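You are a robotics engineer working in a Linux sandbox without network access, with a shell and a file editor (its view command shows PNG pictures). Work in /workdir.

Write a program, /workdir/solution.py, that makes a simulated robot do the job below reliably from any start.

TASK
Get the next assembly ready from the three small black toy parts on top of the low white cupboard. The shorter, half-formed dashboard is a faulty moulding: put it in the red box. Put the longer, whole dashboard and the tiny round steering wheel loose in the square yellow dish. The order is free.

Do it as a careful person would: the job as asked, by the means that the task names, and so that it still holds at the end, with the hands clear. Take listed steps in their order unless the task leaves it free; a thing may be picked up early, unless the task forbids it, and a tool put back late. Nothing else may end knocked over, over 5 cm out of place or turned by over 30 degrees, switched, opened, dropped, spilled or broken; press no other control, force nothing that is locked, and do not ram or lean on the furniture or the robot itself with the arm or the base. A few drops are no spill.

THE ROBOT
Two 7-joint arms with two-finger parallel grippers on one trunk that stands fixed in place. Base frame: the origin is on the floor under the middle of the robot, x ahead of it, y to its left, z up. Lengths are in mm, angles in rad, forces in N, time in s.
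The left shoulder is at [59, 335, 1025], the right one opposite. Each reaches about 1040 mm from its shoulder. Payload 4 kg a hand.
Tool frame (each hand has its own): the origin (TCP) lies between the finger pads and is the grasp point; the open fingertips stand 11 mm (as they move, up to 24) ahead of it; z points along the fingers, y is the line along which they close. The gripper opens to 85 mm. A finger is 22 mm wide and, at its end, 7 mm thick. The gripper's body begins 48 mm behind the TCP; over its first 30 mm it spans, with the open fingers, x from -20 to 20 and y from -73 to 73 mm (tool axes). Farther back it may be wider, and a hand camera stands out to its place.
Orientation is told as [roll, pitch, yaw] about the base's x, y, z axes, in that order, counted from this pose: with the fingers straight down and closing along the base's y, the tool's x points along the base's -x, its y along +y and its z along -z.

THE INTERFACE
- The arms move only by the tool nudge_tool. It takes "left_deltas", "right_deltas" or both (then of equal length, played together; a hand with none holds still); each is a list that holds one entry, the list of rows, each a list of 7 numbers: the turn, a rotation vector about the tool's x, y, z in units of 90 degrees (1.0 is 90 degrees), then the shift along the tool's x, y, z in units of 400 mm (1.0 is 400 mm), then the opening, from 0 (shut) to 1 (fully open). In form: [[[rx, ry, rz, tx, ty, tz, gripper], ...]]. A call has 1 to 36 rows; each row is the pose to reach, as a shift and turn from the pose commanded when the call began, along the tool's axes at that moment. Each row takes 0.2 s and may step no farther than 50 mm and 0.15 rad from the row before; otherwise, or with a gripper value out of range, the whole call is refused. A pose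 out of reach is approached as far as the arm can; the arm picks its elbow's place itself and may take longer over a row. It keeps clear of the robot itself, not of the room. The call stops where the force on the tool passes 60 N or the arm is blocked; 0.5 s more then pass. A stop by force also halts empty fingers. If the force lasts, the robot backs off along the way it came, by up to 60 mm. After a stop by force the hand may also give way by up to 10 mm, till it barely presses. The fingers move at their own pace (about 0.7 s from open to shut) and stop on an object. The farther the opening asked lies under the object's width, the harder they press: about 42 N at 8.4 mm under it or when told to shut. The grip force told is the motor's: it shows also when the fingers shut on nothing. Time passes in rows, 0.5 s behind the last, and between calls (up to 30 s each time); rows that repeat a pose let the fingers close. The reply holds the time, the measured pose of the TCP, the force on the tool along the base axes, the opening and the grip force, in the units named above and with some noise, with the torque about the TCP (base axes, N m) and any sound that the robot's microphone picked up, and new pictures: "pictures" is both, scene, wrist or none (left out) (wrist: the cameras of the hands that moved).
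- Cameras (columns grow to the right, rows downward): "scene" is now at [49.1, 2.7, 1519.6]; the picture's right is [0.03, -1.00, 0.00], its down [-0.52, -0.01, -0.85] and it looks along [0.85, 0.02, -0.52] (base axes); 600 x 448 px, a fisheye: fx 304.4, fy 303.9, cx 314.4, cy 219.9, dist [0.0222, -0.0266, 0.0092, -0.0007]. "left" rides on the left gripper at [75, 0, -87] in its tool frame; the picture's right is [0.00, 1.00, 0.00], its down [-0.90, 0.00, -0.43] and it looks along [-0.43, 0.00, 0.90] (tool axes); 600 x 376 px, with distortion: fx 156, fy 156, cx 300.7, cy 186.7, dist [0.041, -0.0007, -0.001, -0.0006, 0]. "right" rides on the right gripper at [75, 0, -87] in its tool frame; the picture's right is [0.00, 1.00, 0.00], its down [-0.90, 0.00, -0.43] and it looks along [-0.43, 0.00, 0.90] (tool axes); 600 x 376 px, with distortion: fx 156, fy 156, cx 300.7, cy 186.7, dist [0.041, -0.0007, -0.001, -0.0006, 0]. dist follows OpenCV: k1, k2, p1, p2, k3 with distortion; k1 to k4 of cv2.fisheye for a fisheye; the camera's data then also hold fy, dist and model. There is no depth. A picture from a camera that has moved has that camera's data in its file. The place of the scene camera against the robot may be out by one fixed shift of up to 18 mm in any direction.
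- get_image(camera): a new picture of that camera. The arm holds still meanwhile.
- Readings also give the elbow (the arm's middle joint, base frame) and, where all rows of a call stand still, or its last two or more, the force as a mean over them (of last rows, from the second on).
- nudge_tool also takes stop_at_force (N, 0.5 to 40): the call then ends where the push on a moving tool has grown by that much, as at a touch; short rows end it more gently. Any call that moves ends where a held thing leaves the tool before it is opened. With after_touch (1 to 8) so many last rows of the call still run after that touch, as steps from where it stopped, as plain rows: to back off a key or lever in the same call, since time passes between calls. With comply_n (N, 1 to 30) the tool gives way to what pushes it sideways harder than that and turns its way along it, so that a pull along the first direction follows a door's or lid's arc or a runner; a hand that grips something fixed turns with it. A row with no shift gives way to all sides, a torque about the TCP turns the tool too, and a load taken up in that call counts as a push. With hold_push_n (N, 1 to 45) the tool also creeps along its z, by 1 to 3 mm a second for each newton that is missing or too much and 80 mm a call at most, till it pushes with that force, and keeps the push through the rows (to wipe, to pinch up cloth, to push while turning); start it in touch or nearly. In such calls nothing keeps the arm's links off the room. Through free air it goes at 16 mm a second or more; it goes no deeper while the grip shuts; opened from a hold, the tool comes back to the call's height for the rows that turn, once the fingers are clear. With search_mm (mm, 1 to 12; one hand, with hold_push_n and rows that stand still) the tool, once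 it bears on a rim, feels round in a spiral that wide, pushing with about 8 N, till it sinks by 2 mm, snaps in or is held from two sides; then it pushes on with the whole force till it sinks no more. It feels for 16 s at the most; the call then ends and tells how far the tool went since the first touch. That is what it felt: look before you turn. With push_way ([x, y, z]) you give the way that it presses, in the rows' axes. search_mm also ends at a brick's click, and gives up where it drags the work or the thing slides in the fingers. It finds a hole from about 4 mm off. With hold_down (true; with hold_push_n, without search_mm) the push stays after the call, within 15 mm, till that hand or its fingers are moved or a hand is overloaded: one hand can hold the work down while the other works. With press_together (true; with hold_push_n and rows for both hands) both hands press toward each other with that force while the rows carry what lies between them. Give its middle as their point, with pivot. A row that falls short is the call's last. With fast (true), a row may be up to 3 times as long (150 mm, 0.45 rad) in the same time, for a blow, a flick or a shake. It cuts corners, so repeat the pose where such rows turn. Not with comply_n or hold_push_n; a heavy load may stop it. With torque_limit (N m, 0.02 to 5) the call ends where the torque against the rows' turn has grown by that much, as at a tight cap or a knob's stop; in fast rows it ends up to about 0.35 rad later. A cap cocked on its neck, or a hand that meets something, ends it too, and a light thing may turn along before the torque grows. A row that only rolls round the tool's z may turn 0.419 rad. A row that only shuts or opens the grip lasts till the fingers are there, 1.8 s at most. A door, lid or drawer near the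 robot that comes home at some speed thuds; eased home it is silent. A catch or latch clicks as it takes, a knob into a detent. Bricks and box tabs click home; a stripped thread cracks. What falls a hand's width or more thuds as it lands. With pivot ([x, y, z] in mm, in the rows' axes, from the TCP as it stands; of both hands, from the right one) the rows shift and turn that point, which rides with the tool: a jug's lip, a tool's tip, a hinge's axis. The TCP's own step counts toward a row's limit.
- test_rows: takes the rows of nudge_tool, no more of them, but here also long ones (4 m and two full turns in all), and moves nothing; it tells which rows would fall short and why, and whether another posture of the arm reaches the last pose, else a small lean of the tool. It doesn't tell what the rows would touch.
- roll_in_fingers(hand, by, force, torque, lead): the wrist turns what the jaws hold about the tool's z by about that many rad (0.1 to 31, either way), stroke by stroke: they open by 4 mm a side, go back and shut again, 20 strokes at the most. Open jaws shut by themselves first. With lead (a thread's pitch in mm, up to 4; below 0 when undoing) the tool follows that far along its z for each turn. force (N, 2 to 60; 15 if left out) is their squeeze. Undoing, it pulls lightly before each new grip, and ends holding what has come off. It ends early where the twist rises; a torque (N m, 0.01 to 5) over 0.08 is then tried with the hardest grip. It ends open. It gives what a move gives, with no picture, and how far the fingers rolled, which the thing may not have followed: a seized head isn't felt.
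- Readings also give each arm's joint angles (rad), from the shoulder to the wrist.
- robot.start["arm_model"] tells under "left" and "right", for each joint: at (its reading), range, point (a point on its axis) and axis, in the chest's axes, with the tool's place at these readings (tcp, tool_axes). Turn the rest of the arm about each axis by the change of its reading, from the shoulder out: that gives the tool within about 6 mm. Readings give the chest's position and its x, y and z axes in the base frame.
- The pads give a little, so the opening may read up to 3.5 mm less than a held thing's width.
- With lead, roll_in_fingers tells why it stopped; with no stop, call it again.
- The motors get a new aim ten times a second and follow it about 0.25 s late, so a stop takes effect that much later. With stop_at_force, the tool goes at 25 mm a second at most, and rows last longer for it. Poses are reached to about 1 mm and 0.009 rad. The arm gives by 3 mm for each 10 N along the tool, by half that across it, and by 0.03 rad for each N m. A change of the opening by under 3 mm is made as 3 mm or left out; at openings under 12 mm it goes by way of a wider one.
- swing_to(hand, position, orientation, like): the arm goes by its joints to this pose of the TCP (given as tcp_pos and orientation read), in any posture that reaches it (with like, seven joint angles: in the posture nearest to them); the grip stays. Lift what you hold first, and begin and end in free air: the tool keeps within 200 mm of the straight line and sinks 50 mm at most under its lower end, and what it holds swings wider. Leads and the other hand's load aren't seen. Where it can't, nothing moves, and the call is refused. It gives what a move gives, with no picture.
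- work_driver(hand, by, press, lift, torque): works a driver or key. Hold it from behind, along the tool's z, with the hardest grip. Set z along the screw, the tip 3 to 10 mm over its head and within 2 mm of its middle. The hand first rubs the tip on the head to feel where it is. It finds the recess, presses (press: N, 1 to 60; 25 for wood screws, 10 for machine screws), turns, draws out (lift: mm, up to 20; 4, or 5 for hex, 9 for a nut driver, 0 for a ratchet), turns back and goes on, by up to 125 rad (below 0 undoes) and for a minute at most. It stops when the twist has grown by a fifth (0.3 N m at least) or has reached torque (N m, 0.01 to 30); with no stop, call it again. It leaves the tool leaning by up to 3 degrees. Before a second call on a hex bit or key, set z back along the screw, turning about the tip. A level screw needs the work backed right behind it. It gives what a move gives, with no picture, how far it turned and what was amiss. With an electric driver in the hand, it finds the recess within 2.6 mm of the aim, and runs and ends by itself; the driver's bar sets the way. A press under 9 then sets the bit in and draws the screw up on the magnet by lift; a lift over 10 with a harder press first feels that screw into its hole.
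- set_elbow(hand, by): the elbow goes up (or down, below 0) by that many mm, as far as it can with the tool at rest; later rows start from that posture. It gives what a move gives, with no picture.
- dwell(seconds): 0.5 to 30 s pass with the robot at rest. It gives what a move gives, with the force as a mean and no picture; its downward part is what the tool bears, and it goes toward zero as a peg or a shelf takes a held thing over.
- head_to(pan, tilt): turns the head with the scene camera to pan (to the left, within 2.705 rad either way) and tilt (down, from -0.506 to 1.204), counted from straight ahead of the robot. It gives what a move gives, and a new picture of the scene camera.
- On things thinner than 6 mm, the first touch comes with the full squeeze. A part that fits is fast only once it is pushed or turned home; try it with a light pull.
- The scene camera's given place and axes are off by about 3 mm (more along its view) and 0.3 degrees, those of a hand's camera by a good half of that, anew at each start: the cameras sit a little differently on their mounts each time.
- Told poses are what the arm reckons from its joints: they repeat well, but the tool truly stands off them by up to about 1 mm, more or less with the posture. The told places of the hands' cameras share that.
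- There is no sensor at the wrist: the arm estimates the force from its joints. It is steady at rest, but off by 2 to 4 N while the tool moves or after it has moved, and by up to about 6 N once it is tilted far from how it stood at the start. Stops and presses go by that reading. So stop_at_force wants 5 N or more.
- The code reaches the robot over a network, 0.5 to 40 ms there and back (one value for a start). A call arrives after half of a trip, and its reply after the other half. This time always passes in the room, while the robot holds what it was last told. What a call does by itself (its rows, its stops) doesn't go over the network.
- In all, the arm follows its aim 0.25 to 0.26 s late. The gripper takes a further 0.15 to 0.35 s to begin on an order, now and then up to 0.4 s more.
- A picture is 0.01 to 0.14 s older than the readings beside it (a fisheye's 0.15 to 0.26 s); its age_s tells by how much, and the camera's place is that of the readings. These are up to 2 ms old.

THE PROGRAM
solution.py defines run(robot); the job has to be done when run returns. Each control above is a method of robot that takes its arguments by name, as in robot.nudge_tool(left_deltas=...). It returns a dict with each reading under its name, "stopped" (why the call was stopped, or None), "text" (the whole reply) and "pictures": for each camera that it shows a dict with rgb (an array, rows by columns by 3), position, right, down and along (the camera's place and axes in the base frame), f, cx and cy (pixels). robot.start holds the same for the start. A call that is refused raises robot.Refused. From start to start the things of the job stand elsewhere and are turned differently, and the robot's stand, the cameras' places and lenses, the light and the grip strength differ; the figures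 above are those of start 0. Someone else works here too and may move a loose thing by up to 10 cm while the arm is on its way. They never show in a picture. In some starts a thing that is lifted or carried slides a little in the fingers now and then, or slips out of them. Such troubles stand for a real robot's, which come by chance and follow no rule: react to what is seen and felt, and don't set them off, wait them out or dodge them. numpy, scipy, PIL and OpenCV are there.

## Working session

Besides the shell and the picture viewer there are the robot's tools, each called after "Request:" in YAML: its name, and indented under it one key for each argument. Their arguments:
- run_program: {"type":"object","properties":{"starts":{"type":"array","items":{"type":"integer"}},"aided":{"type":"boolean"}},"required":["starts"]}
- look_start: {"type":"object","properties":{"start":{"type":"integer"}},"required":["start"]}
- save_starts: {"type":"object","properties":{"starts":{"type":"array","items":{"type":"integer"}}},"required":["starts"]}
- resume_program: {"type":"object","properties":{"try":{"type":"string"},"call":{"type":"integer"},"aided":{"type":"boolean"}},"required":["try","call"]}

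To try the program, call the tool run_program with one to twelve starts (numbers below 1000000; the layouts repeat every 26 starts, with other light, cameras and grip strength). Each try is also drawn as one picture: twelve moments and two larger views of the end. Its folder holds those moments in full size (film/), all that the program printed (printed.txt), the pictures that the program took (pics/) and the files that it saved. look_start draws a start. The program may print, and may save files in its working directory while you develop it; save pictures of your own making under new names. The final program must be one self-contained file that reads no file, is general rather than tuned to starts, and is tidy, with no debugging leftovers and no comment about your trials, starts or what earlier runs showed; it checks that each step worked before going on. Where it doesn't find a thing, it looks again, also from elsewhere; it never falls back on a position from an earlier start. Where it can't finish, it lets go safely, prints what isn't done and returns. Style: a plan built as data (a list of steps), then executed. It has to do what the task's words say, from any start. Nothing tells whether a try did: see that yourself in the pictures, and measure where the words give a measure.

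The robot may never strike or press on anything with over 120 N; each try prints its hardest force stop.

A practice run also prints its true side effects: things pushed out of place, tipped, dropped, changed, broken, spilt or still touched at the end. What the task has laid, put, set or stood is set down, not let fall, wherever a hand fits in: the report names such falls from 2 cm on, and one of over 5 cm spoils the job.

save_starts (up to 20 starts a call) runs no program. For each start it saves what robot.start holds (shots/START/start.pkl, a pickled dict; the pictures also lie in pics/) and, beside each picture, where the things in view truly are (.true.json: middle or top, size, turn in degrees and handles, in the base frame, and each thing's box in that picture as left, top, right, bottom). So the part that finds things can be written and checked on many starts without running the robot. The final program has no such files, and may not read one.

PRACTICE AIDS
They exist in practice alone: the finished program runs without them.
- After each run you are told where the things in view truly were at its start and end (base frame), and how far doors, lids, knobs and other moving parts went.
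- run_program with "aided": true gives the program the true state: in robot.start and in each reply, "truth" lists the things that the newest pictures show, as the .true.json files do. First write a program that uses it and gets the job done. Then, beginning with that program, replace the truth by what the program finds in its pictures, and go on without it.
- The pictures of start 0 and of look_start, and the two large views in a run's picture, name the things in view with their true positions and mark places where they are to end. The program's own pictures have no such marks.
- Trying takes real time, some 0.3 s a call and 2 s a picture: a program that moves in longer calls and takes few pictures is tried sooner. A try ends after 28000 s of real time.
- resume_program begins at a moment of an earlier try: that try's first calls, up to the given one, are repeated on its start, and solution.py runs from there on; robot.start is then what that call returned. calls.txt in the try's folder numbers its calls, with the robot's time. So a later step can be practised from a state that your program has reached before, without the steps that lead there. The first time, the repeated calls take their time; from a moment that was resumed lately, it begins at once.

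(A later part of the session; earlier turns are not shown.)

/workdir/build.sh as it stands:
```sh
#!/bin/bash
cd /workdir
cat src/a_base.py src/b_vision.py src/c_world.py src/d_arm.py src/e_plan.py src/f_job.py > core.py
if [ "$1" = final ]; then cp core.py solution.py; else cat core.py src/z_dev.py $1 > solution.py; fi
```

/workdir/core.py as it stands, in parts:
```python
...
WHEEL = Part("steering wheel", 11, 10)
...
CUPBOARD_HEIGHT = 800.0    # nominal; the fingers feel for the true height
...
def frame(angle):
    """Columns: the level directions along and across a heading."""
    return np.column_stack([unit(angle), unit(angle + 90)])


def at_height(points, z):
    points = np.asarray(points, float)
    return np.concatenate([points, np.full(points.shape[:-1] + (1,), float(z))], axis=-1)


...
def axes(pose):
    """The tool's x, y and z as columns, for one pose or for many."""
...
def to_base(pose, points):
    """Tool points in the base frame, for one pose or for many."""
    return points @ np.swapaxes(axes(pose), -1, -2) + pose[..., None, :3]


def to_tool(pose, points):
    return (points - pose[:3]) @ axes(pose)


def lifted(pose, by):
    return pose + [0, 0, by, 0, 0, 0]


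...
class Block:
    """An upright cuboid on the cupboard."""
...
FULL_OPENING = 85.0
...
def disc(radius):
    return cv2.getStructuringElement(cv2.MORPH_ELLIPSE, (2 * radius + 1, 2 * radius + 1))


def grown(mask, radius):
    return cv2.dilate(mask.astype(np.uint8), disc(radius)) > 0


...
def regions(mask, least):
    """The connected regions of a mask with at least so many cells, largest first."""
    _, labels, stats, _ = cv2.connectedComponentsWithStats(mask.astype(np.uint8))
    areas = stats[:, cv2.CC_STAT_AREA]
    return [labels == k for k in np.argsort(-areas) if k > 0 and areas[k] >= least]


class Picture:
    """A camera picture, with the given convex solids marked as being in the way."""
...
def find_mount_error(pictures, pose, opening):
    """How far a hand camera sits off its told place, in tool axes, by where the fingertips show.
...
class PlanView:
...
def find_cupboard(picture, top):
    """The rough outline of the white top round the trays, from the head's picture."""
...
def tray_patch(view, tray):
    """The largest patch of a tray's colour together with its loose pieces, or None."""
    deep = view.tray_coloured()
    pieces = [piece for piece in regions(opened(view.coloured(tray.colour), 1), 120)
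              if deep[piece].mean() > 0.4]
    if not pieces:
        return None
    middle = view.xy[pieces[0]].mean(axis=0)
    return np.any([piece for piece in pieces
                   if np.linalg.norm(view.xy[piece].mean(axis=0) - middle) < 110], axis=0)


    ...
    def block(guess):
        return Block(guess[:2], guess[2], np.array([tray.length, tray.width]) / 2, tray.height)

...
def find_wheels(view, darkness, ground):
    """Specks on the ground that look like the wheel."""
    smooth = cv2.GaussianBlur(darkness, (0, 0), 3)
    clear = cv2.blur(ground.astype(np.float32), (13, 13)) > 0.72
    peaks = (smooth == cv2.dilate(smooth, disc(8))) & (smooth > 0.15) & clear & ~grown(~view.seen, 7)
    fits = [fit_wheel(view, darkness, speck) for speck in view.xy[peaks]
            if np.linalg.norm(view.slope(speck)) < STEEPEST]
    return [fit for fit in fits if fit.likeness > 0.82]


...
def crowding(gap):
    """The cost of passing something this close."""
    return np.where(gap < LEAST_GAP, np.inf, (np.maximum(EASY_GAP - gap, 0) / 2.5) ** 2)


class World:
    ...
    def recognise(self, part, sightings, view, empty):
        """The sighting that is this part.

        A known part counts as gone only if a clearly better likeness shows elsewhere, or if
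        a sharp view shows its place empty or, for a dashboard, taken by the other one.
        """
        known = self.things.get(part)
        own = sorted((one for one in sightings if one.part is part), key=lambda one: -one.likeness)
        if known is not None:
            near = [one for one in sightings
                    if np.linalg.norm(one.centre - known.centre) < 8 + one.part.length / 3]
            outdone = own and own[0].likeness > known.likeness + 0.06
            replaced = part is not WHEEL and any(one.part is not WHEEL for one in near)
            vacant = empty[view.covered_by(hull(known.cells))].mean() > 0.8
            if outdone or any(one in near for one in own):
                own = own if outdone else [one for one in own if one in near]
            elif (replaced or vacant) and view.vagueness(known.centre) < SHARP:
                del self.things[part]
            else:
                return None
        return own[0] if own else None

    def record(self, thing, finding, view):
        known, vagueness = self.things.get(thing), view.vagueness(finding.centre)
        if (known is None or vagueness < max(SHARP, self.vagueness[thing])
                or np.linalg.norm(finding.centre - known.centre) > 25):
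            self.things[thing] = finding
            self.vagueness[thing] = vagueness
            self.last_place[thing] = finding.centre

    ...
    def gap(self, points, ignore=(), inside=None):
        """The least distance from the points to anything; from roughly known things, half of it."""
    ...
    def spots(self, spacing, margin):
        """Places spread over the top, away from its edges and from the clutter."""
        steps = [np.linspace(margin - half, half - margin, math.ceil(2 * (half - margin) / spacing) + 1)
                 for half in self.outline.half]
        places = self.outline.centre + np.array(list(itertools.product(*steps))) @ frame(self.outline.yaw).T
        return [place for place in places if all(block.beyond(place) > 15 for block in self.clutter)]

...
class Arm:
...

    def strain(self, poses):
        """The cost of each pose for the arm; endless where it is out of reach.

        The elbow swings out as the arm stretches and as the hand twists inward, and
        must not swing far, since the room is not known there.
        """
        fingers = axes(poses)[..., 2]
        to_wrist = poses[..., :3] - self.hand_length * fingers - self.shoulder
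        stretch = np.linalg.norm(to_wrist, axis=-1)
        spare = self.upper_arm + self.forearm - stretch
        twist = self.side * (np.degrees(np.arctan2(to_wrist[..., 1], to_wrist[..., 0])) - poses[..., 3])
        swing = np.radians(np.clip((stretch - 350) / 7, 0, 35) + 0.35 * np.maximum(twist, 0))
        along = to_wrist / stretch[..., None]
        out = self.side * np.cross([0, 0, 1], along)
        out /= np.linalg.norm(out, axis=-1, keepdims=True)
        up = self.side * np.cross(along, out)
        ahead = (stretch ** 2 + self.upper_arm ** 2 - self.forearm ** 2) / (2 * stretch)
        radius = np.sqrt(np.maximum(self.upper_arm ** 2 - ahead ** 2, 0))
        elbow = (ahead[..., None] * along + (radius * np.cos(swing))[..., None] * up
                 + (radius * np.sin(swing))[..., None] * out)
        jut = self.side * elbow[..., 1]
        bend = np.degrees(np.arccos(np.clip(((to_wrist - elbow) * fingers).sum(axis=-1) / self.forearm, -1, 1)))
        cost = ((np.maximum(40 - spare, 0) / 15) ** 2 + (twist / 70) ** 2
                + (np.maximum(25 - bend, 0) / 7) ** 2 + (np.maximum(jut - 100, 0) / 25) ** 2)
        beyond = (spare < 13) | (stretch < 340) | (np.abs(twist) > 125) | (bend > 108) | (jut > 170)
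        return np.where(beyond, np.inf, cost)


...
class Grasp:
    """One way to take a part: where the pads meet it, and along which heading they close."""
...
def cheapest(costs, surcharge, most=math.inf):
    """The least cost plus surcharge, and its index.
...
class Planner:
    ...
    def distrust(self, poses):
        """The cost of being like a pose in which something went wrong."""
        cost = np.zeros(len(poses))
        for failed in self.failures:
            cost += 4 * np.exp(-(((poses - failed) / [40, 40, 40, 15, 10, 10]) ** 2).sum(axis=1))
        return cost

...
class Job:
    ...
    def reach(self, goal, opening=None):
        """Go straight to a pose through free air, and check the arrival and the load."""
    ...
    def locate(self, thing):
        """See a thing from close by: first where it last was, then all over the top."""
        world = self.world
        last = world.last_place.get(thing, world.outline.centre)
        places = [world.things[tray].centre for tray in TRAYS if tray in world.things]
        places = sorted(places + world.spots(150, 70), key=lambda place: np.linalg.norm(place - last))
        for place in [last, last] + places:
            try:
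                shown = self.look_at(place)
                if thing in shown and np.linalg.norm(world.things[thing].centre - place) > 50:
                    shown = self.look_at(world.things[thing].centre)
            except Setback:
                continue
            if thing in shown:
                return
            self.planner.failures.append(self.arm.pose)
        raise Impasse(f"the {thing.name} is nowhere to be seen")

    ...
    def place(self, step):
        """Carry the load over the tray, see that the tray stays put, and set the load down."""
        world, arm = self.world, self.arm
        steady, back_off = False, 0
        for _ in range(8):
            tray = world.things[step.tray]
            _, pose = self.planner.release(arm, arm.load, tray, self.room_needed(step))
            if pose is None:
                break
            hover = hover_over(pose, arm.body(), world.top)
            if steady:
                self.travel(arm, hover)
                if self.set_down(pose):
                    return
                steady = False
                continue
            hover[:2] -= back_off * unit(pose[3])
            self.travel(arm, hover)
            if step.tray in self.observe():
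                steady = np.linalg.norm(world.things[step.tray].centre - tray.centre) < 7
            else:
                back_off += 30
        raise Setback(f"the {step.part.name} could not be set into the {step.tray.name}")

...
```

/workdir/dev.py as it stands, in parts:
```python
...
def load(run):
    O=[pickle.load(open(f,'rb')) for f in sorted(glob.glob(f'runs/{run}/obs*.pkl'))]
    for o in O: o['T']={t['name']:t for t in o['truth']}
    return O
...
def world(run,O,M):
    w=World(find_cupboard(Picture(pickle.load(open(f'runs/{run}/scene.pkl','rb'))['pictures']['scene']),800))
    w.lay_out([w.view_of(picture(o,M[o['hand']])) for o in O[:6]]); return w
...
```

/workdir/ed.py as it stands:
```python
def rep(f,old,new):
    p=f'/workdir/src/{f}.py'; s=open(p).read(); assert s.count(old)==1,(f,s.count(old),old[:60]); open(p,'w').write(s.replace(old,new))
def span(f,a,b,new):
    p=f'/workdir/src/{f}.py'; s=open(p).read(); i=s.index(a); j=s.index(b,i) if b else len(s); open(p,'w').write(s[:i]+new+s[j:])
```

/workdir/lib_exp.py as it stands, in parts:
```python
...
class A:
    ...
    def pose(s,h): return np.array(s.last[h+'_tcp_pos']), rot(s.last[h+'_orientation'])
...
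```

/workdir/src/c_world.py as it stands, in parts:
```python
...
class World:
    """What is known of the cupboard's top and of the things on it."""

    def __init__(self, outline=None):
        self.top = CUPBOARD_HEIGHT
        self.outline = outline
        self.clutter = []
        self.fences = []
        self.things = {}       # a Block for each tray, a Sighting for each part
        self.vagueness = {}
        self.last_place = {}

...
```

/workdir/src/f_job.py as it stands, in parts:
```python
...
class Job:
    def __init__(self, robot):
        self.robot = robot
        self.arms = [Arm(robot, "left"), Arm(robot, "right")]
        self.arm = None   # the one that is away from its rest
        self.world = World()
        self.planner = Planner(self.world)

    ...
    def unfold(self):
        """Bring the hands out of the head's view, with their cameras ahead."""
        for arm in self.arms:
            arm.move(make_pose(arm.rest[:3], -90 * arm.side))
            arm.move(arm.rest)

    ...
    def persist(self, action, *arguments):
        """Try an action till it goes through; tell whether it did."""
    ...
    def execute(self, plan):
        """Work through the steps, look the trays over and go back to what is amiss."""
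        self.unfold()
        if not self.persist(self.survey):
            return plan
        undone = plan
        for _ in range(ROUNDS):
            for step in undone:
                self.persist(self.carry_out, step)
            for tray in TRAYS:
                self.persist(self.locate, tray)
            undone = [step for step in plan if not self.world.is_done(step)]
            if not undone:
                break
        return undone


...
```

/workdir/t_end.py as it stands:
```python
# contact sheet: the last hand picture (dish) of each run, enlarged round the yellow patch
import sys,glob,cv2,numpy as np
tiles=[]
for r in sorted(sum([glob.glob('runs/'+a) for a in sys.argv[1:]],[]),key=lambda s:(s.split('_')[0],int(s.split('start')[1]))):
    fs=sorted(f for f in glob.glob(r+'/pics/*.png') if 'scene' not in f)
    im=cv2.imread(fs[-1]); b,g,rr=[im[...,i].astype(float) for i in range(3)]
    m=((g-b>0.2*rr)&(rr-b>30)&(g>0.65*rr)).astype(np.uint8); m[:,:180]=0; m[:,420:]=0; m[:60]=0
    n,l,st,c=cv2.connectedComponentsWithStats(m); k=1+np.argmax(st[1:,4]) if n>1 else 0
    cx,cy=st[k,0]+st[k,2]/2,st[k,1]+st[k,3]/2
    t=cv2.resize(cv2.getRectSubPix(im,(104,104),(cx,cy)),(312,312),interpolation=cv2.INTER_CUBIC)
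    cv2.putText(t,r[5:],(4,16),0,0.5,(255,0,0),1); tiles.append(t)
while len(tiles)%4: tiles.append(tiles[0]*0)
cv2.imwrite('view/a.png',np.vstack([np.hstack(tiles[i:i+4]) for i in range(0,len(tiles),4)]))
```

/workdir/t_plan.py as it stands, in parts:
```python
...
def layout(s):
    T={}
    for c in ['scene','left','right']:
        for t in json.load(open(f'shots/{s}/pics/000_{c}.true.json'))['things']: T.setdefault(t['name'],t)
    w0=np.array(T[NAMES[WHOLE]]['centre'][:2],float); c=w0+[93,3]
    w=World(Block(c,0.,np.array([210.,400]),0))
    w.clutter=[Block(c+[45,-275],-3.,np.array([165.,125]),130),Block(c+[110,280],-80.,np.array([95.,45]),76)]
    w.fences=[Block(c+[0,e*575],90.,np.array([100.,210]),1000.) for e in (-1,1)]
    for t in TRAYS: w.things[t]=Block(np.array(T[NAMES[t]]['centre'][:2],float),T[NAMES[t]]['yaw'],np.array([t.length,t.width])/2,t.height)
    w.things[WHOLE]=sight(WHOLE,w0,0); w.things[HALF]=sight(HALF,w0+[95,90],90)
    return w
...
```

```bash
cd /workdir && awk 'length>100 {print FILENAME":"FNR":"$0}' src/[a-f]*.py
```

```text
src/b_vision.py:299:    peaks = (smooth == cv2.dilate(smooth, disc(8))) & (smooth > 0.15) & clear & ~grown(~view.seen, 7)
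src/b_vision.py:313:        bright = cv2.erode(np.where(ground, cv2.dilate(view.red * ground, kernel), np.float32(9)), kernel)
src/b_vision.py:316:    return [shape for shape in regions(dark & ground, 150) if np.ptp(view.xy[shape], axis=0).max() > 17]
src/c_world.py:124:        steps = [np.linspace(margin - half, half - margin, math.ceil(2 * (half - margin) / spacing) + 1)
src/c_world.py:126:        places = self.outline.centre + np.array(list(itertools.product(*steps))) @ frame(self.outline.yaw).T
src/c_world.py:127:        return [place for place in places if all(block.beyond(place) > 15 for block in self.clutter)]
src/c_world.py:131:        return [place for place in self.spots(40, 70) if self.gap(at_height([place], self.top)) > 45]
src/d_arm.py:19:        self.shoulder = robot.start["chest position"] + shoulder @ np.array(robot.start["chest axes"])
src/d_arm.py:91:        return Picture(data, [to_base(pose, solid) for solid in solids], axes(pose) @ self.mount_error)
src/d_arm.py:106:        twist = self.side * (np.degrees(np.arctan2(to_wrist[..., 1], to_wrist[..., 0])) - poses[..., 3])
src/d_arm.py:117:        bend = np.degrees(np.arccos(np.clip(((to_wrist - elbow) * fingers).sum(axis=-1) / self.forearm, -1, 1)))
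src/e_plan.py:34:        points = to_tool(pose, np.vstack([at_height(cells, floor + z) for z in (0, sighting.part.height)]))
src/e_plan.py:62:    return ([Grasp(ends, sighting.back + side, min(length + 15, FULL_OPENING), length - 2, 2.5, 8, 0)
src/e_plan.py:131:        for arm, turn, lean, aim in itertools.product(arms, range(-75, 76, 25), range(5, 56, 5), aims):
src/e_plan.py:144:        _, best = cheapest(costs + self.distrust(np.array([pose for _, pose in options])), surcharge)
src/e_plan.py:226:            kind = (arm, round(load.lean), part is WHEEL or round((grasp.heading - sighting.back) / 90))
src/e_plan.py:244:        routes = [[b for a, b in zip([start] + corners, corners) if b is corners[-1] or np.any(a != b)]
src/f_job.py:90:        places = sorted(places + world.spots(150, 70), key=lambda place: np.linalg.norm(place - last))
src/f_job.py:122:            arm.mount_error = find_mount_error([Picture(data) for data, _ in shots], arm.pose, arm.width)
src/f_job.py:136:            np.array([arm.strain(pose) + np.linalg.norm(pose[:2] - arm.pose[:2]) / 200 for pose in poses]),
src/f_job.py:169:            if looked_from is not None and arm is self.arm and np.linalg.norm(hover[:2] - looked_from[:2]) < 15:
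src/f_job.py:226:        self.world.last_place[arm.load.part] = to_base(arm.pose, arm.load.points)[:, :2].mean(axis=0)
src/f_job.py:238:        for place in sorted(world.free_spots(), key=lambda spot: np.linalg.norm(spot - arm.pose[:2])):
```

```bash
cd /workdir && cat > /tmp/e6.py <<'EOF'
import sys; sys.path.insert(0,'/workdir')
from ed import *
rep('b_vision','''    clear = cv2.blur(ground.astype(np.float32), (13, 13)) > 0.72
    peaks = (smooth == cv2.dilate(smooth, disc(8))) & (smooth > 0.15) & clear & ~grown(~view.seen, 7)
''','''    clear = (cv2.blur(ground.astype(np.float32), (13, 13)) > 0.72) & ~grown(~view.seen, 7)
    peaks = (smooth == cv2.dilate(smooth, disc(8))) & (smooth > 0.15) & clear
''')
rep('b_vision','''        bright = cv2.erode(np.where(ground, cv2.dilate(view.red * ground, kernel), np.float32(9)), kernel)
''','''        brightest = np.where(ground, cv2.dilate(view.red * ground, kernel), np.float32(9))
        bright = cv2.erode(brightest, kernel)
''')
rep('b_vision','''regions(dark & ground, 150) if np''','''regions(dark & ground, 150)
            if np''')
span('c_world','        steps = [np.linspace(margin',None,'''        steps = [np.linspace(-half, half, math.ceil(2 * half / spacing) + 1)
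                 for half in self.outline.half - margin]
        grid = np.array(list(itertools.product(*steps))) @ frame(self.outline.yaw).T
        return [place for place in self.outline.centre + grid
                if all(block.beyond(place) > 15 for block in self.clutter)]

    def free_spots(self):
        """Places where a part or the fingers have plenty of room."""
        return [place for place in self.spots(40, 70)
                if self.gap(at_height([place], self.top)) > 45]
''')
rep('d_arm','''        self.shoulder = robot.start["chest position"] + shoulder @ np.array(robot.start["chest axes"])
''','''        self.shoulder = robot.start["chest position"] + shoulder @ robot.start["chest axes"]
''')
rep('d_arm','''        return Picture(data, [to_base(pose, solid) for solid in solids], axes(pose) @ self.mount_error)
''','''        solids = [to_base(pose, solid) for solid in solids]
        return Picture(data, solids, axes(pose) @ self.mount_error)
''')
span('d_arm','    def strain(self, poses):',None,'''    def elbow_for(self, to_wrist, twist):
        """Where the arm will put its elbow, from the shoulder.

        It swings out as the arm stretches and as the hand twists inward.
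        """
        stretch = np.linalg.norm(to_wrist, axis=-1, keepdims=True)
        swing = np.radians(np.clip((stretch - 350) / 7, 0, 35)
                           + 0.35 * np.maximum(twist, 0)[..., None])
        along = to_wrist / stretch
        out = self.side * np.cross([0, 0, 1], along)
        out /= np.linalg.norm(out, axis=-1, keepdims=True)
        up = self.side * np.cross(along, out)
        ahead = (stretch ** 2 + self.upper_arm ** 2 - self.forearm ** 2) / (2 * stretch)
        radius = np.sqrt(np.maximum(self.upper_arm ** 2 - ahead ** 2, 0))
        return ahead * along + radius * (np.cos(swing) * up + np.sin(swing) * out)

    def strain(self, poses):
        """The cost of each pose for the arm; endless where it is out of reach.

        The elbow must not jut out far, since the room is not known there.
        """
        fingers = axes(poses)[..., 2]
        to_wrist = poses[..., :3] - self.hand_length * fingers - self.shoulder
        stretch = np.linalg.norm(to_wrist, axis=-1)
        spare = self.upper_arm + self.forearm - stretch
        heading = np.degrees(np.arctan2(to_wrist[..., 1], to_wrist[..., 0]))
        twist = self.side * (heading - poses[..., 3])
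        elbow = self.elbow_for(to_wrist, twist)
        jut = self.side * elbow[..., 1]
        in_line = ((to_wrist - elbow) * fingers).sum(axis=-1) / self.forearm
        bend = np.degrees(np.arccos(np.clip(in_line, -1, 1)))
        cost = ((np.maximum(40 - spare, 0) / 15) ** 2 + (twist / 70) ** 2
                + (np.maximum(25 - bend, 0) / 7) ** 2 + (np.maximum(jut - 100, 0) / 25) ** 2)
        beyond = (spare < 13) | (stretch < 340) | (np.abs(twist) > 125) | (bend > 108) | (jut > 170)
        return np.where(beyond, np.inf, cost)
''')
rep('e_plan','''        points = to_tool(pose, np.vstack([at_height(cells, floor + z) for z in (0, sighting.part.height)]))
''','''        levels = (floor, floor + sighting.part.height)
        points = to_tool(pose, np.vstack([at_height(cells, z) for z in levels]))
''')
rep('e_plan','''    return ([Grasp(ends, sighting.back + side, min(length + 15, FULL_OPENING), length - 2, 2.5, 8, 0)
''','''    opening = min(length + 15, FULL_OPENING)
    return ([Grasp(ends, sighting.back + side, opening, length - 2, 2.5, 8, 0)
''')
rep('e_plan','''        for arm, turn, lean, aim in itertools.product(arms, range(-75, 76, 25), range(5, 56, 5), aims):
''','''        turns, leans = range(-75, 76, 25), range(5, 56, 5)
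        for arm, turn, lean, aim in itertools.product(arms, turns, leans, aims):
''')
rep('e_plan','''        _, best = cheapest(costs + self.distrust(np.array([pose for _, pose in options])), surcharge)
''','''        poses = np.array([pose for _, pose in options])
        _, best = cheapest(costs + self.distrust(poses), surcharge)
''')
rep('e_plan','''            kind = (arm, round(load.lean), part is WHEEL or round((grasp.heading - sighting.back) / 90))
''','''            quarter = 0 if part is WHEEL else round((grasp.heading - sighting.back) / 90)
            kind = (arm, round(load.lean), quarter)
''')
rep('e_plan','''        routes = [[b for a, b in zip([start] + corners, corners) if b is corners[-1] or np.any(a != b)]
                  for corners in routes]
''','''        routes = [[b for a, b in zip([start] + corners, corners[:-1]) if np.any(a != b)] + [goal]
                  for corners in routes]
''')
rep('f_job','''        places = sorted(places + world.spots(150, 70), key=lambda place: np.linalg.norm(place - last))
        for place in [last, last] + places:
''','''        for place in [last, last] + nearest_first(places + world.spots(150, 70), last):
''')
rep('f_job','''            arm.mount_error = find_mount_error([Picture(data) for data, _ in shots], arm.pose, arm.width)
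''','''            pictures = [Picture(data) for data, _ in shots]
            arm.mount_error = find_mount_error(pictures, arm.pose, arm.width)
''')
rep('f_job','''        _, best = cheapest(
            np.array([arm.strain(pose) + np.linalg.norm(pose[:2] - arm.pose[:2]) / 200 for pose in poses]),
            lambda index: crowding(world.gap(to_base(lifted(poses[index], -50), fingers)) / 2))
''','''        costs = [arm.strain(pose) + apart(pose, arm.pose) / 200 for pose in poses]
        _, best = cheapest(np.array(costs), lambda index: crowding(
            world.gap(to_base(lifted(poses[index], -50), fingers)) / 2))
''')
rep('f_job','''            if looked_from is not None and arm is self.arm and np.linalg.norm(hover[:2] - looked_from[:2]) < 15:
''','''            if looked_from is not None and arm is self.arm and apart(hover, looked_from) < 15:
''')
rep('f_job','''        self.world.last_place[arm.load.part] = to_base(arm.pose, arm.load.points)[:, :2].mean(axis=0)
''','''        self.world.last_place[arm.load.part] = to_base(arm.pose, arm.load.points).mean(axis=0)[:2]
''')
rep('f_job','''        for place in sorted(world.free_spots(), key=lambda spot: np.linalg.norm(spot - arm.pose[:2])):
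''','''        for place in nearest_first(world.free_spots(), arm.pose):
''')
rep('f_job','np.linalg.norm(world.things[thing].centre - place) > 50','apart(world.things[thing].centre, place) > 50')
rep('f_job','np.linalg.norm(world.things[step.tray].centre - tray.centre) < 7','apart(world.things[step.tray].centre, tray.centre) < 7')
rep('c_world','np.linalg.norm(one.centre - known.centre) <','apart(one.centre, known.centre) <')
rep('c_world','np.linalg.norm(finding.centre - known.centre) > 25','apart(finding.centre, known.centre) > 25')
rep('b_vision','''    return np.any([piece for piece in pieces
                   if np.linalg.norm(view.xy[piece].mean(axis=0) - middle) < 110], axis=0)''','''    return np.any([piece for piece in pieces
                   if apart(view.xy[piece].mean(axis=0), middle) < 110], axis=0)''')
rep('a_base','''def at_height(points, z):''','''def apart(a, b):
    """The level distance between two places or poses."""
    return math.dist(a[:2], b[:2])


def nearest_first(places, origin):
    return sorted(places, key=lambda place: apart(place, origin))


def at_height(points, z):''')
EOF
python3 /tmp/e6.py && ./build.sh && awk 'length>100 {print FILENAME":"FNR":"$0}' src/[a-f]*.py; python3 t_rand.py 'range(3)' | cut -c1-400; python3 - <<'EOF'
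import ast,re
s=open('/workdir/core.py').read(); t=ast.parse(s)
names=[n.name for n in ast.walk(t) if isinstance(n,(ast.FunctionDef,ast.ClassDef))]+[x.id for n in t.body if isinstance(n,ast.Assign) for x in n.targets if isinstance(x,ast.Name)]+[a.asname or a.name for n in t.body if isinstance(n,(ast.Import,ast.ImportFrom)) for a in n.names]
print([n for n in names if len(re.findall(r'\b'+n+r'\b',s))<2])
EOF
```

```text
0 L22 wheel[720. -39.] None moved half [779.  23.] t0 dish[642. 182.] box[ 843. -109.] [' ', ' stee l w11 s-30 l16>s3 l16 r-0 f1 c3/1 n1 1.0s ', ' whol r w52 s-0 l24>s63 l16 r-0 f7 c8/5 n1 3.0s ', ' half r w4 s0 l24>s27 l24 r-0 f1 c5/1 n1 0.4s']
1 L12 wheel[792. 269.] None moved yell [731. 219.] t0 dish[731. 219.] box[897. -49.] [' ', ' stee l w11 s-15 l16>s-27 l16 r0 f1 c3/1 n1 0.7s ', ' whol l w52 s0 l24>s-87 l8 r0 f4 c7/4 n1 1.4s ', ' half r w4 s-0 l40>s27 l40 r-10 f3 c7/1 n1 0.4s']
2 L21 wheel[777. -60.] None moved yell [745. 146.] t0 dish[745. 146.] box[945. -58.] [' ', ' stee r w11 s15 l16>s26 l24 r-0 f2 c4/2 n1 0.8s ', ' whol r w26 s90 l24>s56 l32 r0 f5 c9/4 n1 2.9s ', ' half r w4 s0 l40>s16 l48 r-0 f9 c9/4 n1 0.4s']
bad 0 of 3
['run']
```

Request:
run_program:
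  starts: [12,19,138,154,201,305,409,513,617,721,825,929]
  aided: true

```text
start 12: the program ran to its end; ended at 141 s after 80 calls; force stops 0; side effects: none; picture: runs/017_start12/film.png
truly, at the start (base frame, mm): half-moulded toy dashboard middle [832.0, 27.0, 807.0], turned 0.0 degrees; red reject box middle [897.0, -49.0, 817.0], turned -3.0 degrees; bare toy dashboard middle [737.0, -63.0, 806.0], turned -89.0 degrees; yellow weighing dish middle [810.0, 177.0, 810.0], turned -27.0 degrees
truly, at the end (base frame, mm): half-moulded toy dashboard middle [912.0, -53.0, 809.0], turned 16.0 degrees; red reject box middle [897.0, -49.0, 817.0], turned -3.0 degrees; bare toy dashboard middle [811.0, 174.0, 808.0], turned -57.0 degrees; yellow weighing dish middle [810.0, 177.0, 810.0], turned -27.0 degrees; toy steering wheel middle [790.0, 184.0, 805.0], turned 161.0 degrees
truly, parts that move: left supply cupboard door turns from 0 (shut) to 108 (open) degrees: 0 at the start, 0 to 0 on the way, 0 at the end; right supply cupboard door turns from 0 (shut) to 108 (open) degrees: 0 at the start, 0 to 0 on the way, 0 at the end
Done: every part was seen lying in its place.
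clock 140.5 pics 20 elbow [-326, 1168]

start 19: the program ran to its end; ended at 130 s after 79 calls; force stops 0; side effects: none; picture: runs/017_start19/film.png
truly, at the start (base frame, mm): half-moulded toy dashboard middle [832.0, -73.0, 807.0], turned 0.0 degrees; red reject box middle [959.0, -165.0, 817.0], turned -167.0 degrees; bare toy dashboard middle [737.0, -163.0, 806.0], turned -89.0 degrees; yellow weighing dish middle [763.0, 41.0, 810.0], turned 22.0 degrees
truly, at the end (base frame, mm): half-moulded toy dashboard middle [980.0, -173.0, 809.0], turned 16.0 degrees; red reject box middle [959.0, -165.0, 817.0], turned -167.0 degrees; bare toy dashboard middle [748.0, 48.0, 808.0], turned -143.0 degrees; yellow weighing dish middle [763.0, 41.0, 810.0], turned 22.0 degrees; lot card middle [660.0, 460.0, 761.0], turned -94.0 degrees
truly, parts that move: left supply cupboard door turns from 0 (shut) to 108 (open) degrees: 0 at the start, 0 to 0 on the way, 0 at the end; right supply cupboard door turns from 0 (shut) to 108 (open) degrees: 0 at the start, 0 to 0 on the way, 0 at the end
Done: every part was seen lying in its place.
clock 130.4 pics 20 elbow [-450, 1165]

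start 138: the program ran to its end; ended at 146 s after 85 calls; force stops 0; side effects: none; picture: runs/017_start138/film.png
truly, at the start (base frame, mm): half-moulded toy dashboard middle [732.0, 28.0, 807.0], turned 0.0 degrees; red reject box middle [733.0, -96.0, 817.0], turned -150.0 degrees; bare toy dashboard middle [637.0, -63.0, 806.0], turned -89.0 degrees; yellow weighing dish middle [611.0, 112.0, 810.0], turned -121.0 degrees; parts bin middle [740.0, -300.0, 862.0], turned -93.0 degrees
truly, at the end (base frame, mm): red reject box middle [733.0, -96.0, 817.0], turned -150.0 degrees; bare toy dashboard middle [615.0, 106.0, 808.0], turned -120.0 degrees; yellow weighing dish middle [611.0, 112.0, 810.0], turned -121.0 degrees; toy steering wheel middle [599.0, 101.0, 805.0], turned 168.0 degrees; lot card middle [560.0, 560.0, 761.0], turned -94.0 degrees
truly, parts that move: right supply cupboard door turns from 0 (shut) to 108 (open) degrees: 0 at the start, 0 to 0 on the way, 0 at the end; left supply cupboard door turns from 0 (shut) to 108 (open) degrees: 0 at the start, 0 to 0 on the way, 0 at the end
Done: every part was seen lying in its place.
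clock 146.1 pics 21 elbow [-392, 1193]

start 154: the program ran to its end; ended at 141 s after 81 calls; force stops 0; side effects: none; picture: runs/017_start154/film.png
truly, at the start (base frame, mm): half-moulded toy dashboard middle [782.0, 27.0, 807.0], turned 0.0 degrees; red reject box middle [938.0, -62.0, 817.0], turned -129.0 degrees; bare toy dashboard middle [687.0, -63.0, 806.0], turned -89.0 degrees; yellow weighing dish middle [745.0, 140.0, 810.0], turned 82.0 degrees
truly, at the end (base frame, mm): half-moulded toy dashboard middle [961.0, -58.0, 809.0], turned 35.0 degrees; red reject box middle [938.0, -62.0, 817.0], turned -129.0 degrees; bare toy dashboard middle [737.0, 129.0, 808.0], turned -141.0 degrees; yellow weighing dish middle [745.0, 140.0, 810.0], turned 82.0 degrees; lot card middle [610.0, 560.0, 761.0], turned -94.0 degrees
truly, parts that move: left supply cupboard door turns from 0 (shut) to 108 (open) degrees: 0 at the start, 0 to 0 on the way, 0 at the end; right supply cupboard door turns from 0 (shut) to 108 (open) degrees: 0 at the start, 0 to 0 on the way, 0 at the end
Done: every part was seen lying in its place.
clock 140.9 pics 21 elbow [-388, 1126]

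start 201: the program ran to its end; ended at 134 s after 78 calls; force stops 0; side effects: none; picture: runs/017_start201/film.png
truly, at the start (base frame, mm): half-moulded toy dashboard middle [832.0, -73.0, 807.0], turned 0.0 degrees; red reject box middle [959.0, -165.0, 817.0], turned -167.0 degrees; bare toy dashboard middle [737.0, -163.0, 806.0], turned -89.0 degrees; yellow weighing dish middle [763.0, 41.0, 810.0], turned 22.0 degrees
truly, at the end (base frame, mm): half-moulded toy dashboard middle [976.0, -170.0, 809.0], turned 12.0 degrees; red reject box middle [959.0, -165.0, 817.0], turned -167.0 degrees; bare toy dashboard middle [757.0, 50.0, 808.0], turned -122.0 degrees; yellow weighing dish middle [763.0, 41.0, 810.0], turned 22.0 degrees; lot card middle [660.0, 460.0, 761.0], turned -94.0 degrees
truly, parts that move: left supply cupboard door turns from 0 (shut) to 108 (open) degrees: 0 at the start, 0 to 0 on the way, 0 at the end; right supply cupboard door turns from 0 (shut) to 108 (open) degrees: 0 at the start, 0 to 0 on the way, 0 at the end
Done: every part was seen lying in its place.
clock 133.6 pics 20 elbow [-410, 1167]

start 305: the program ran to its end; ended at 130 s after 79 calls; force stops 0; side effects: none; picture: runs/017_start305/film.png
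truly, at the start (base frame, mm): half-moulded toy dashboard middle [832.0, -72.0, 807.0], turned 0.0 degrees; red reject box middle [959.0, -165.0, 817.0], turned -167.0 degrees; bare toy dashboard middle [737.0, -163.0, 806.0], turned -89.0 degrees; yellow weighing dish middle [763.0, 41.0, 810.0], turned 22.0 degrees
truly, at the end (base frame, mm): half-moulded toy dashboard middle [960.0, -176.0, 809.0], turned 12.0 degrees; red reject box middle [959.0, -165.0, 817.0], turned -167.0 degrees; bare toy dashboard middle [744.0, 46.0, 808.0], turned -128.0 degrees; yellow weighing dish middle [763.0, 41.0, 810.0], turned 22.0 degrees
truly, parts that move: left supply cupboard door turns from 0 (shut) to 108 (open) degrees: 0 at the start, 0 to 0 on the way, 0 at the end; right supply cupboard door turns from 0 (shut) to 108 (open) degrees: 0 at the start, 0 to 0 on the way, 0 at the end
Done: every part was seen lying in its place.
clock 129.7 pics 21 elbow [-458, 1117]

start 409: the program ran to its end; ended at 131 s after 80 calls; force stops 0; side effects: none; picture: runs/017_start409/film.png
truly, at the start (base frame, mm): half-moulded toy dashboard middle [832.0, -72.0, 807.0], turned 0.0 degrees; red reject box middle [959.0, -165.0, 817.0], turned -167.0 degrees; bare toy dashboard middle [737.0, -163.0, 806.0], turned -89.0 degrees; yellow weighing dish middle [763.0, 41.0, 810.0], turned 22.0 degrees; parts bin middle [840.0, -400.0, 862.0], turned -93.0 degrees
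truly, at the end (base frame, mm): half-moulded toy dashboard middle [978.0, -174.0, 809.0], turned 19.0 degrees; red reject box middle [959.0, -165.0, 817.0], turned -167.0 degrees; bare toy dashboard middle [745.0, 50.0, 808.0], turned -133.0 degrees; yellow weighing dish middle [763.0, 41.0, 810.0], turned 22.0 degrees; lot card middle [660.0, 460.0, 761.0], turned -94.0 degrees
truly, parts that move: left supply cupboard door turns from 0 (shut) to 108 (open) degrees: 0 at the start, 0 to 0 on the way, 0 at the end; right supply cupboard door turns from 0 (shut) to 108 (open) degrees: 0 at the start, 0 to 0 on the way, 0 at the end
Done: every part was seen lying in its place.
clock 131.5 pics 20 elbow [-377, 1168]

start 513: the program ran to its end; ended at 149 s after 84 calls; force stops 0; side effects: none; picture: runs/017_start513/film.png
truly, at the start (base frame, mm): half-moulded toy dashboard middle [832.0, -73.0, 807.0], turned 0.0 degrees; red reject box middle [959.0, -165.0, 817.0], turned -167.0 degrees; bare toy dashboard middle [737.0, -163.0, 806.0], turned -89.0 degrees; yellow weighing dish middle [763.0, 41.0, 810.0], turned 22.0 degrees
truly, at the end (base frame, mm): half-moulded toy dashboard middle [964.0, -175.0, 809.0], turned 13.0 degrees; red reject box middle [959.0, -165.0, 817.0], turned -167.0 degrees; bare toy dashboard middle [750.0, 38.0, 808.0], turned -121.0 degrees; yellow weighing dish middle [763.0, 41.0, 810.0], turned 22.0 degrees; toy steering wheel middle [780.0, 43.0, 805.0], turned 43.0 degrees
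truly, parts that move: left supply cupboard door turns from 0 (shut) to 108 (open) degrees: 0 at the start, 0 to 0 on the way, 0 at the end; right supply cupboard door turns from 0 (shut) to 108 (open) degrees: 0 at the start, 0 to 0 on the way, 0 at the end
Done: every part was seen lying in its place.
clock 148.7 pics 21 elbow [-418, 1097]

start 617: the program ran to its end; ended at 132 s after 79 calls; force stops 0; side effects: none; picture: runs/017_start617/film.png
truly, at the start (base frame, mm): half-moulded toy dashboard middle [832.0, -72.0, 807.0], turned 0.0 degrees; red reject box middle [959.0, -165.0, 817.0], turned -167.0 degrees; bare toy dashboard middle [737.0, -163.0, 806.0], turned -89.0 degrees; yellow weighing dish middle [763.0, 41.0, 810.0], turned 22.0 degrees
truly, at the end (base frame, mm): half-moulded toy dashboard middle [975.0, -171.0, 809.0], turned 11.0 degrees; red reject box middle [959.0, -165.0, 817.0], turned -167.0 degrees; bare toy dashboard middle [743.0, 46.0, 808.0], turned -121.0 degrees; yellow weighing dish middle [763.0, 41.0, 810.0], turned 22.0 degrees
truly, parts that move: left supply cupboard door turns from 0 (shut) to 108 (open) degrees: 0 at the start, 0 to 0 on the way, 0 at the end; right supply cupboard door turns from 0 (shut) to 108 (open) degrees: 0 at the start, 0 to 0 on the way, 0 at the end
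Done: every part was seen lying in its place.
clock 132.1 pics 20 elbow [-387, 1165]

start 721: the program ran to its end; ended at 131 s after 79 calls; force stops 0; side effects: none; picture: runs/017_start721/film.png
truly, at the start (base frame, mm): half-moulded toy dashboard middle [832.0, -73.0, 807.0], turned 0.0 degrees; red reject box middle [959.0, -165.0, 817.0], turned -167.0 degrees; bare toy dashboard middle [737.0, -163.0, 806.0], turned -89.0 degrees; yellow weighing dish middle [763.0, 41.0, 810.0], turned 22.0 degrees
truly, at the end (base frame, mm): half-moulded toy dashboard middle [980.0, -175.0, 809.0], turned 19.0 degrees; red reject box middle [959.0, -165.0, 817.0], turned -167.0 degrees; bare toy dashboard middle [743.0, 44.0, 808.0], turned -129.0 degrees; yellow weighing dish middle [763.0, 41.0, 810.0], turned 22.0 degrees; lot card middle [660.0, 460.0, 761.0], turned -94.0 degrees
truly, parts that move: left supply cupboard door turns from 0 (shut) to 108 (open) degrees: 0 at the start, 0 to 0 on the way, 0 at the end; right supply cupboard door turns from 0 (shut) to 108 (open) degrees: 0 at the start, 0 to 0 on the way, 0 at the end
Done: every part was seen lying in its place.
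clock 131.1 pics 20 elbow [-379, 1168]

start 825: the program ran to its end; ended at 127 s after 78 calls; force stops 0; side effects: none; picture: runs/017_start825/film.png
truly, at the start (base frame, mm): half-moulded toy dashboard middle [832.0, -73.0, 807.0], turned 0.0 degrees; red reject box middle [959.0, -165.0, 817.0], turned -167.0 degrees; bare toy dashboard middle [737.0, -163.0, 806.0], turned -89.0 degrees; yellow weighing dish middle [763.0, 41.0, 810.0], turned 22.0 degrees
truly, at the end (base frame, mm): half-moulded toy dashboard middle [981.0, -171.0, 809.0], turned 14.0 degrees; red reject box middle [959.0, -165.0, 817.0], turned -167.0 degrees; bare toy dashboard middle [747.0, 49.0, 808.0], turned -135.0 degrees; yellow weighing dish middle [763.0, 41.0, 810.0], turned 22.0 degrees; lot card middle [660.0, 460.0, 761.0], turned -94.0 degrees
truly, parts that move: left supply cupboard door turns from 0 (shut) to 108 (open) degrees: 0 at the start, 0 to 0 on the way, 0 at the end; right supply cupboard door turns from 0 (shut) to 108 (open) degrees: 0 at the start, 0 to 0 on the way, 0 at the end
Done: every part was seen lying in its place.
clock 126.9 pics 20 elbow [-372, 1165]

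start 929: the program ran to its end; ended at 130 s after 79 calls; force stops 0; side effects: none; picture: runs/017_start929/film.png
truly, at the start (base frame, mm): half-moulded toy dashboard middle [832.0, -72.0, 807.0], turned 0.0 degrees; red reject box middle [959.0, -165.0, 817.0], turned -167.0 degrees; bare toy dashboard middle [737.0, -163.0, 806.0], turned -89.0 degrees; yellow weighing dish middle [763.0, 41.0, 810.0], turned 22.0 degrees
truly, at the end (base frame, mm): half-moulded toy dashboard middle [958.0, -178.0, 809.0], turned 12.0 degrees; red reject box middle [959.0, -165.0, 817.0], turned -167.0 degrees; bare toy dashboard middle [747.0, 47.0, 808.0], turned -130.0 degrees; yellow weighing dish middle [763.0, 41.0, 810.0], turned 22.0 degrees
truly, parts that move: left supply cupboard door turns from 0 (shut) to 108 (open) degrees: 0 at the start, 0 to 0 on the way, 0 at the end; right supply cupboard door turns from 0 (shut) to 108 (open) degrees: 0 at the start, 0 to 0 on the way, 0 at the end
Done: every part was seen lying in its place.
clock 129.9 pics 20 elbow [-389, 1139]
```

```bash
cd /workdir && python3 - <<'EOF'
from ed import *
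rep('f_job','''        self.unfold()
        if not self.persist(self.survey):
            return plan
''','''        if not (self.persist(self.unfold) and self.persist(self.survey)):
            return plan
''')
rep('c_world','''    def __init__(self, outline=None):
        self.top = CUPBOARD_HEIGHT
        self.outline = outline
''','''    def __init__(self):
        self.top = CUPBOARD_HEIGHT
        self.outline = None
''')
s=open('dev.py').read().replace("w=World(find_cupboard(Picture(pickle.load(open(f'runs/{run}/scene.pkl','rb'))['pictures']['scene']),800))","w=World(); w.outline=find_cupboard(Picture(pickle.load(open(f'runs/{run}/scene.pkl','rb'))['pictures']['scene']),800)"); open('dev.py','w').write(s)
s=open('t_plan.py').read().replace("w=World(Block(c,0.,np.array([210.,400]),0))","w=World(); w.outline=Block(c,0.,np.array([210.,400]),0)"); open('t_plan.py','w').write(s)
EOF
./build.sh final; cat src/f_job.py; python3 t_end.py '017*'
```

```text
# ------------------------------------------------------------------ doing the job

HEAD_LOOKS = [(-0.1, 0.75), (0.15, 0.65), (-0.35, 0.65)]
SURVEY = {"left": [(-330, 220), (-190, 170), (-230, 100)],   # from the middle of the far edge
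          "right": [(-330, -50), (-190, -50), (-230, 20)]}
SURVEY_AIMS = [12, 12, 37]   # the last look is between the fingertips, to set them off on white
SURVEY_DISTANCE = 320.0
LOOK_DISTANCE = 205.0
LOOK_OPENING = 20.0


class Job:
    def __init__(self, robot):
        self.robot = robot
        self.arms = [Arm(robot, "left"), Arm(robot, "right")]
        self.arm = None   # the one that is away from its rest
        self.world = World()
        self.planner = Planner(self.world)

    # -- moving

    def travel(self, arm, goal, opening=None):
        """Take an arm to a pose by a clear way, with the other arm at rest."""
        if self.arm not in (None, arm):
            self.rest()
        self.arm = arm
        if arm.load is None and np.linalg.norm(goal[:3] - arm.pose[:3]) > 80:
            arm.tuck_elbow()
        for corner in self.planner.route(arm, goal):
            self.reach(corner, opening)

    def reach(self, goal, opening=None):
        """Go straight to a pose through free air, and check the arrival and the load."""
        arm = self.arm
        for _ in range(2):
            unhindered = arm.move(goal, opening, step=40.0 if arm.load is None else 25.0, settle=2)
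            self.check_load()
            if arm.is_at(goal):
                return
            if not unhindered:
                break
        self.planner.failures.append(goal)
        raise Setback("the hand did not get where it was sent")

    def check_load(self):
        arm = self.arm
        if arm.load is not None and not arm.holds():
            part, arm.load = arm.load.part, None
            self.world.last_place[part] = to_base(arm.pose, np.array([[0, 0, 20.0]]))[0, :2]
            raise Setback(f"the {part.name} slipped out of the fingers")

    def lower(self, goal):
        """Go down gently; tell how far above the goal something stopped the hand."""
        self.arm.move(goal, step=5.0, stop_at_force=TOUCH_FORCE)
        return self.arm.pose[2] - goal[2]

    def rise(self):
        self.reach(hover_over(self.arm.pose, self.arm.body(), self.world.top))

    def unfold(self):
        """Bring the hands out of the head's view, with their cameras ahead."""
        for arm in self.arms:
            arm.move(make_pose(arm.rest[:3], -90 * arm.side))
            arm.move(arm.rest)

    def rest(self):
        if self.arm is not None:
            self.travel(self.arm, self.arm.rest)
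            self.arm = None

    # -- looking

    def observe(self):
        arm = self.arm
        view = self.world.view_of(arm.picture(arm.snapshot(), arm.pose))
        return self.world.take_in(view, held=arm.load and arm.load.part)

    def look_at(self, place):
        arm, pose = self.planner.viewpoint(self.arms, place, LOOK_DISTANCE, self.arm)
        self.travel(arm, pose, LOOK_OPENING)
        return self.observe()

    def locate(self, thing):
        """See a thing from close by: first where it last was, then all over the top."""
        world = self.world
        last = world.last_place.get(thing, world.outline.centre)
        places = [world.things[tray].centre for tray in TRAYS if tray in world.things]
        for place in [last, last] + nearest_first(places + world.spots(150, 70), last):
            try:
                shown = self.look_at(place)
                if thing in shown and apart(world.things[thing].centre, place) > 50:
                    shown = self.look_at(world.things[thing].centre)
            except Setback:
                continue
            if thing in shown:
                return
            self.planner.failures.append(self.arm.pose)
        raise Impasse(f"the {thing.name} is nowhere to be seen")

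    def survey(self):
        """Find the cupboard, map its top with both hands and feel for its height."""
        self.rest()
        for pan, tilt in HEAD_LOOKS:
            reply = self.robot.head_to(pan=pan, tilt=tilt)
            outline = find_cupboard(Picture(reply["pictures"]["scene"]), CUPBOARD_HEIGHT)
            if outline is not None:
                break
        else:
            raise Setback("the cupboard is nowhere to be seen")
        self.world.outline = outline
        far_edge = np.array([outline.corners()[:, 0].max(), outline.centre[1]])
        views = []
        for arm in self.arms:
            shots = []
            for offset, aim in zip(SURVEY[arm.hand], SURVEY_AIMS):
                place = far_edge + offset
                self.travel(*self.planner.viewpoint([arm], place, SURVEY_DISTANCE, aims=[aim]))
                shots.append((arm.snapshot(), arm.pose))
            pictures = [Picture(data) for data, _ in shots]
            arm.mount_error = find_mount_error(pictures, arm.pose, arm.width)
            views += [self.world.view_of(arm.picture(data, pose)) for data, pose in shots]
        self.world.lay_out(views)
        for view in views:
            self.world.take_in(view)
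        self.feel_top()

    def feel_top(self):
        """Touch a bare spot with the fingertips till two touches agree on its height."""
        world, arm = self.world, self.arm
        fingers = hand_points(round(LOOK_OPENING))
        poses = [make_pose([*place, world.top + 70], arm.heading_to(place), 15)
                 for place in world.free_spots()]
        costs = [arm.strain(pose) + apart(pose, arm.pose) / 200 for pose in poses]
        _, best = cheapest(np.array(costs), lambda index: crowding(
            world.gap(to_base(lifted(poses[index], -50), fingers)) / 2))
        if best is None:
            return
        self.travel(arm, poses[best], LOOK_OPENING)
        heights = []
        for _ in range(4):
            height = to_base(arm.pose, fingers)[:, 2].min()
            if self.lower(lifted(arm.pose, world.top - 12 - height)) > 3:
                heights.append(to_base(arm.pose, fingers)[:, 2].min())
            self.reach(lifted(arm.pose, 8))
            if len(heights) > 1 and abs(heights[-1] - heights[-2]) < 1:
                world.top = np.mean(heights[-2:])
                break
        self.rise()

    # -- handling

    def room_needed(self, step):
        return any(other.tray is step.tray and other is not step and not self.world.is_done(other)
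                   for other in PLAN)

    def pick(self, step):
        """Take the part, after a last look from over the very pose that takes it."""
        world, part = self.world, step.part
        looked_from = None
        for _ in range(5):
            _, choice = self.planner.grip(self.arms, part, world.things[step.tray],
                                          self.room_needed(step), self.arm)
            if choice is None:
                raise Impasse(f"no room to take the {part.name} to the {step.tray.name}")
            arm, grasp, pose = choice
            hover = hover_over(pose, hand_points(round(grasp.opening)), world.top)
            if looked_from is not None and arm is self.arm and apart(hover, looked_from) < 15:
                break
            looked_from = hover
            peek = hover.copy()
            peek[:2] -= 20 * unit(pose[3]) + CARRY_HEIGHT * np.radians(pose[4:])
            self.travel(arm, peek, grasp.opening)
            if part not in self.observe():
                self.planner.failures.append(pose)
                raise Setback(f"the {part.name} is not where it was")
        else:
            raise Setback(f"the {part.name} keeps moving")
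        self.travel(arm, hover, grasp.opening)
        sighting = world.things[part]
        if self.lower(pose) > 2.5:
            self.planner.failures.append(pose)
            raise Setback(f"the fingers met something over the {part.name}")
        arm.set_jaws(0.0)
        if not HELD_WIDTH < arm.width < grasp.opening - 3:
            self.planner.failures.append(pose)
            raise Setback(f"the fingers missed the {part.name}")
        arm.load = Load.gripped(sighting, world.floor_at(sighting.centre), arm.pose, arm.width)
        del world.things[part]
        self.rise()

    def place(self, step):
        """Carry the load over the tray, see that the tray stays put, and set the load down."""
        world, arm = self.world, self.arm
        steady, back_off = False, 0
        for _ in range(8):
            tray = world.things[step.tray]
            _, pose = self.planner.release(arm, arm.load, tray, self.room_needed(step))
            if pose is None:
                break
            hover = hover_over(pose, arm.body(), world.top)
            if steady:
                self.travel(arm, hover)
                if self.set_down(pose):
                    return
                steady = False
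                continue
            hover[:2] -= back_off * unit(pose[3])
            self.travel(arm, hover)
            if step.tray in self.observe():
                steady = apart(world.things[step.tray].centre, tray.centre) < 7
            else:
                back_off += 30
        raise Setback(f"the {step.part.name} could not be set into the {step.tray.name}")

    def set_down(self, pose):
        """Lower the load and let go, unless it lands on something well above the floor."""
        arm = self.arm
        short = self.lower(pose)
        self.check_load()
        if short > 8:
            self.planner.failures.append(pose)
            self.rise()
            return False
        self.world.last_place[arm.load.part] = to_base(arm.pose, arm.load.points).mean(axis=0)[:2]
        self.let_go()
        self.rise()
        return True

    def let_go(self):
        self.arm.set_jaws(min(self.arm.width + RELEASE_GAP, FULL_OPENING))
        self.arm.load = None

    def put_aside(self):
        """Set the load down on the nearest bare spot that the hand can reach."""
        arm, world = self.arm, self.world
        for place in nearest_first(world.free_spots(), arm.pose):
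            spot = Block(place, 0.0, np.full(2, 60.0), 0.0)
            _, pose = self.planner.release(arm, arm.load, spot, aside=False)
            if pose is not None:
                self.travel(arm, hover_over(pose, arm.body(), world.top))
                if self.set_down(pose):
                    return
        raise Setback(f"no bare spot for the {arm.load.part.name}")

    def free_hand(self):
        """Leave the hand empty and clear of things; at worst, its load is set down where it is."""
        arm = self.arm
        if arm is None:
            return
        for _ in range(3):
            try:
                if arm.load is None and arm.opening == 0:
                    self.let_go()
                self.rise()
                if arm.load is not None:
                    self.put_aside()
                return
            except Setback as setback:
                print(f"Setback: {setback}.")
        if arm.load is not None:
            self.lower(lifted(arm.pose, self.world.top - to_base(arm.pose, arm.body())[:, 2].min()))
            self.let_go()
        arm.move(lifted(arm.pose, CARRY_HEIGHT))

    # -- the plan

    def persist(self, action, *arguments):
        """Try an action till it goes through; tell whether it did."""
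        for _ in range(TRIES):
            try:
                action(*arguments)
                return True
            except Setback as setback:
                print(f"Setback: {setback}.")
                self.free_hand()
                if isinstance(setback, Impasse):
                    break
        return False

    def carry_out(self, step):
        """Bring the part into its tray, unless it lies there, and see that it does."""
        self.locate(step.part)
        if self.world.is_done(step):
            return
        if step.tray not in self.world.things:
            self.locate(step.tray)
        self.pick(step)
        self.place(step)
        self.locate(step.part)
        if not self.world.is_done(step):
            raise Setback(f"the {step.part.name} did not come to lie in the {step.tray.name}")

    def execute(self, plan):
        """Work through the steps, look the trays over and go back to what is amiss."""
        if not (self.persist(self.unfold) and self.persist(self.survey)):
            return plan
        undone = plan
        for _ in range(ROUNDS):
            for step in undone:
                self.persist(self.carry_out, step)
            for tray in TRAYS:
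                self.persist(self.locate, tray)
            undone = [step for step in plan if not self.world.is_done(step)]
            if not undone:
                break
        return undone


def run(robot):
    job = Job(robot)
    undone = job.execute(PLAN)
    job.persist(job.rest)
    for step in undone:
        print(f"Not done: the {step.part.name} was not seen in the {step.tray.name}.")
    if not undone:
        print("Done: every part was seen lying in its place.")
```

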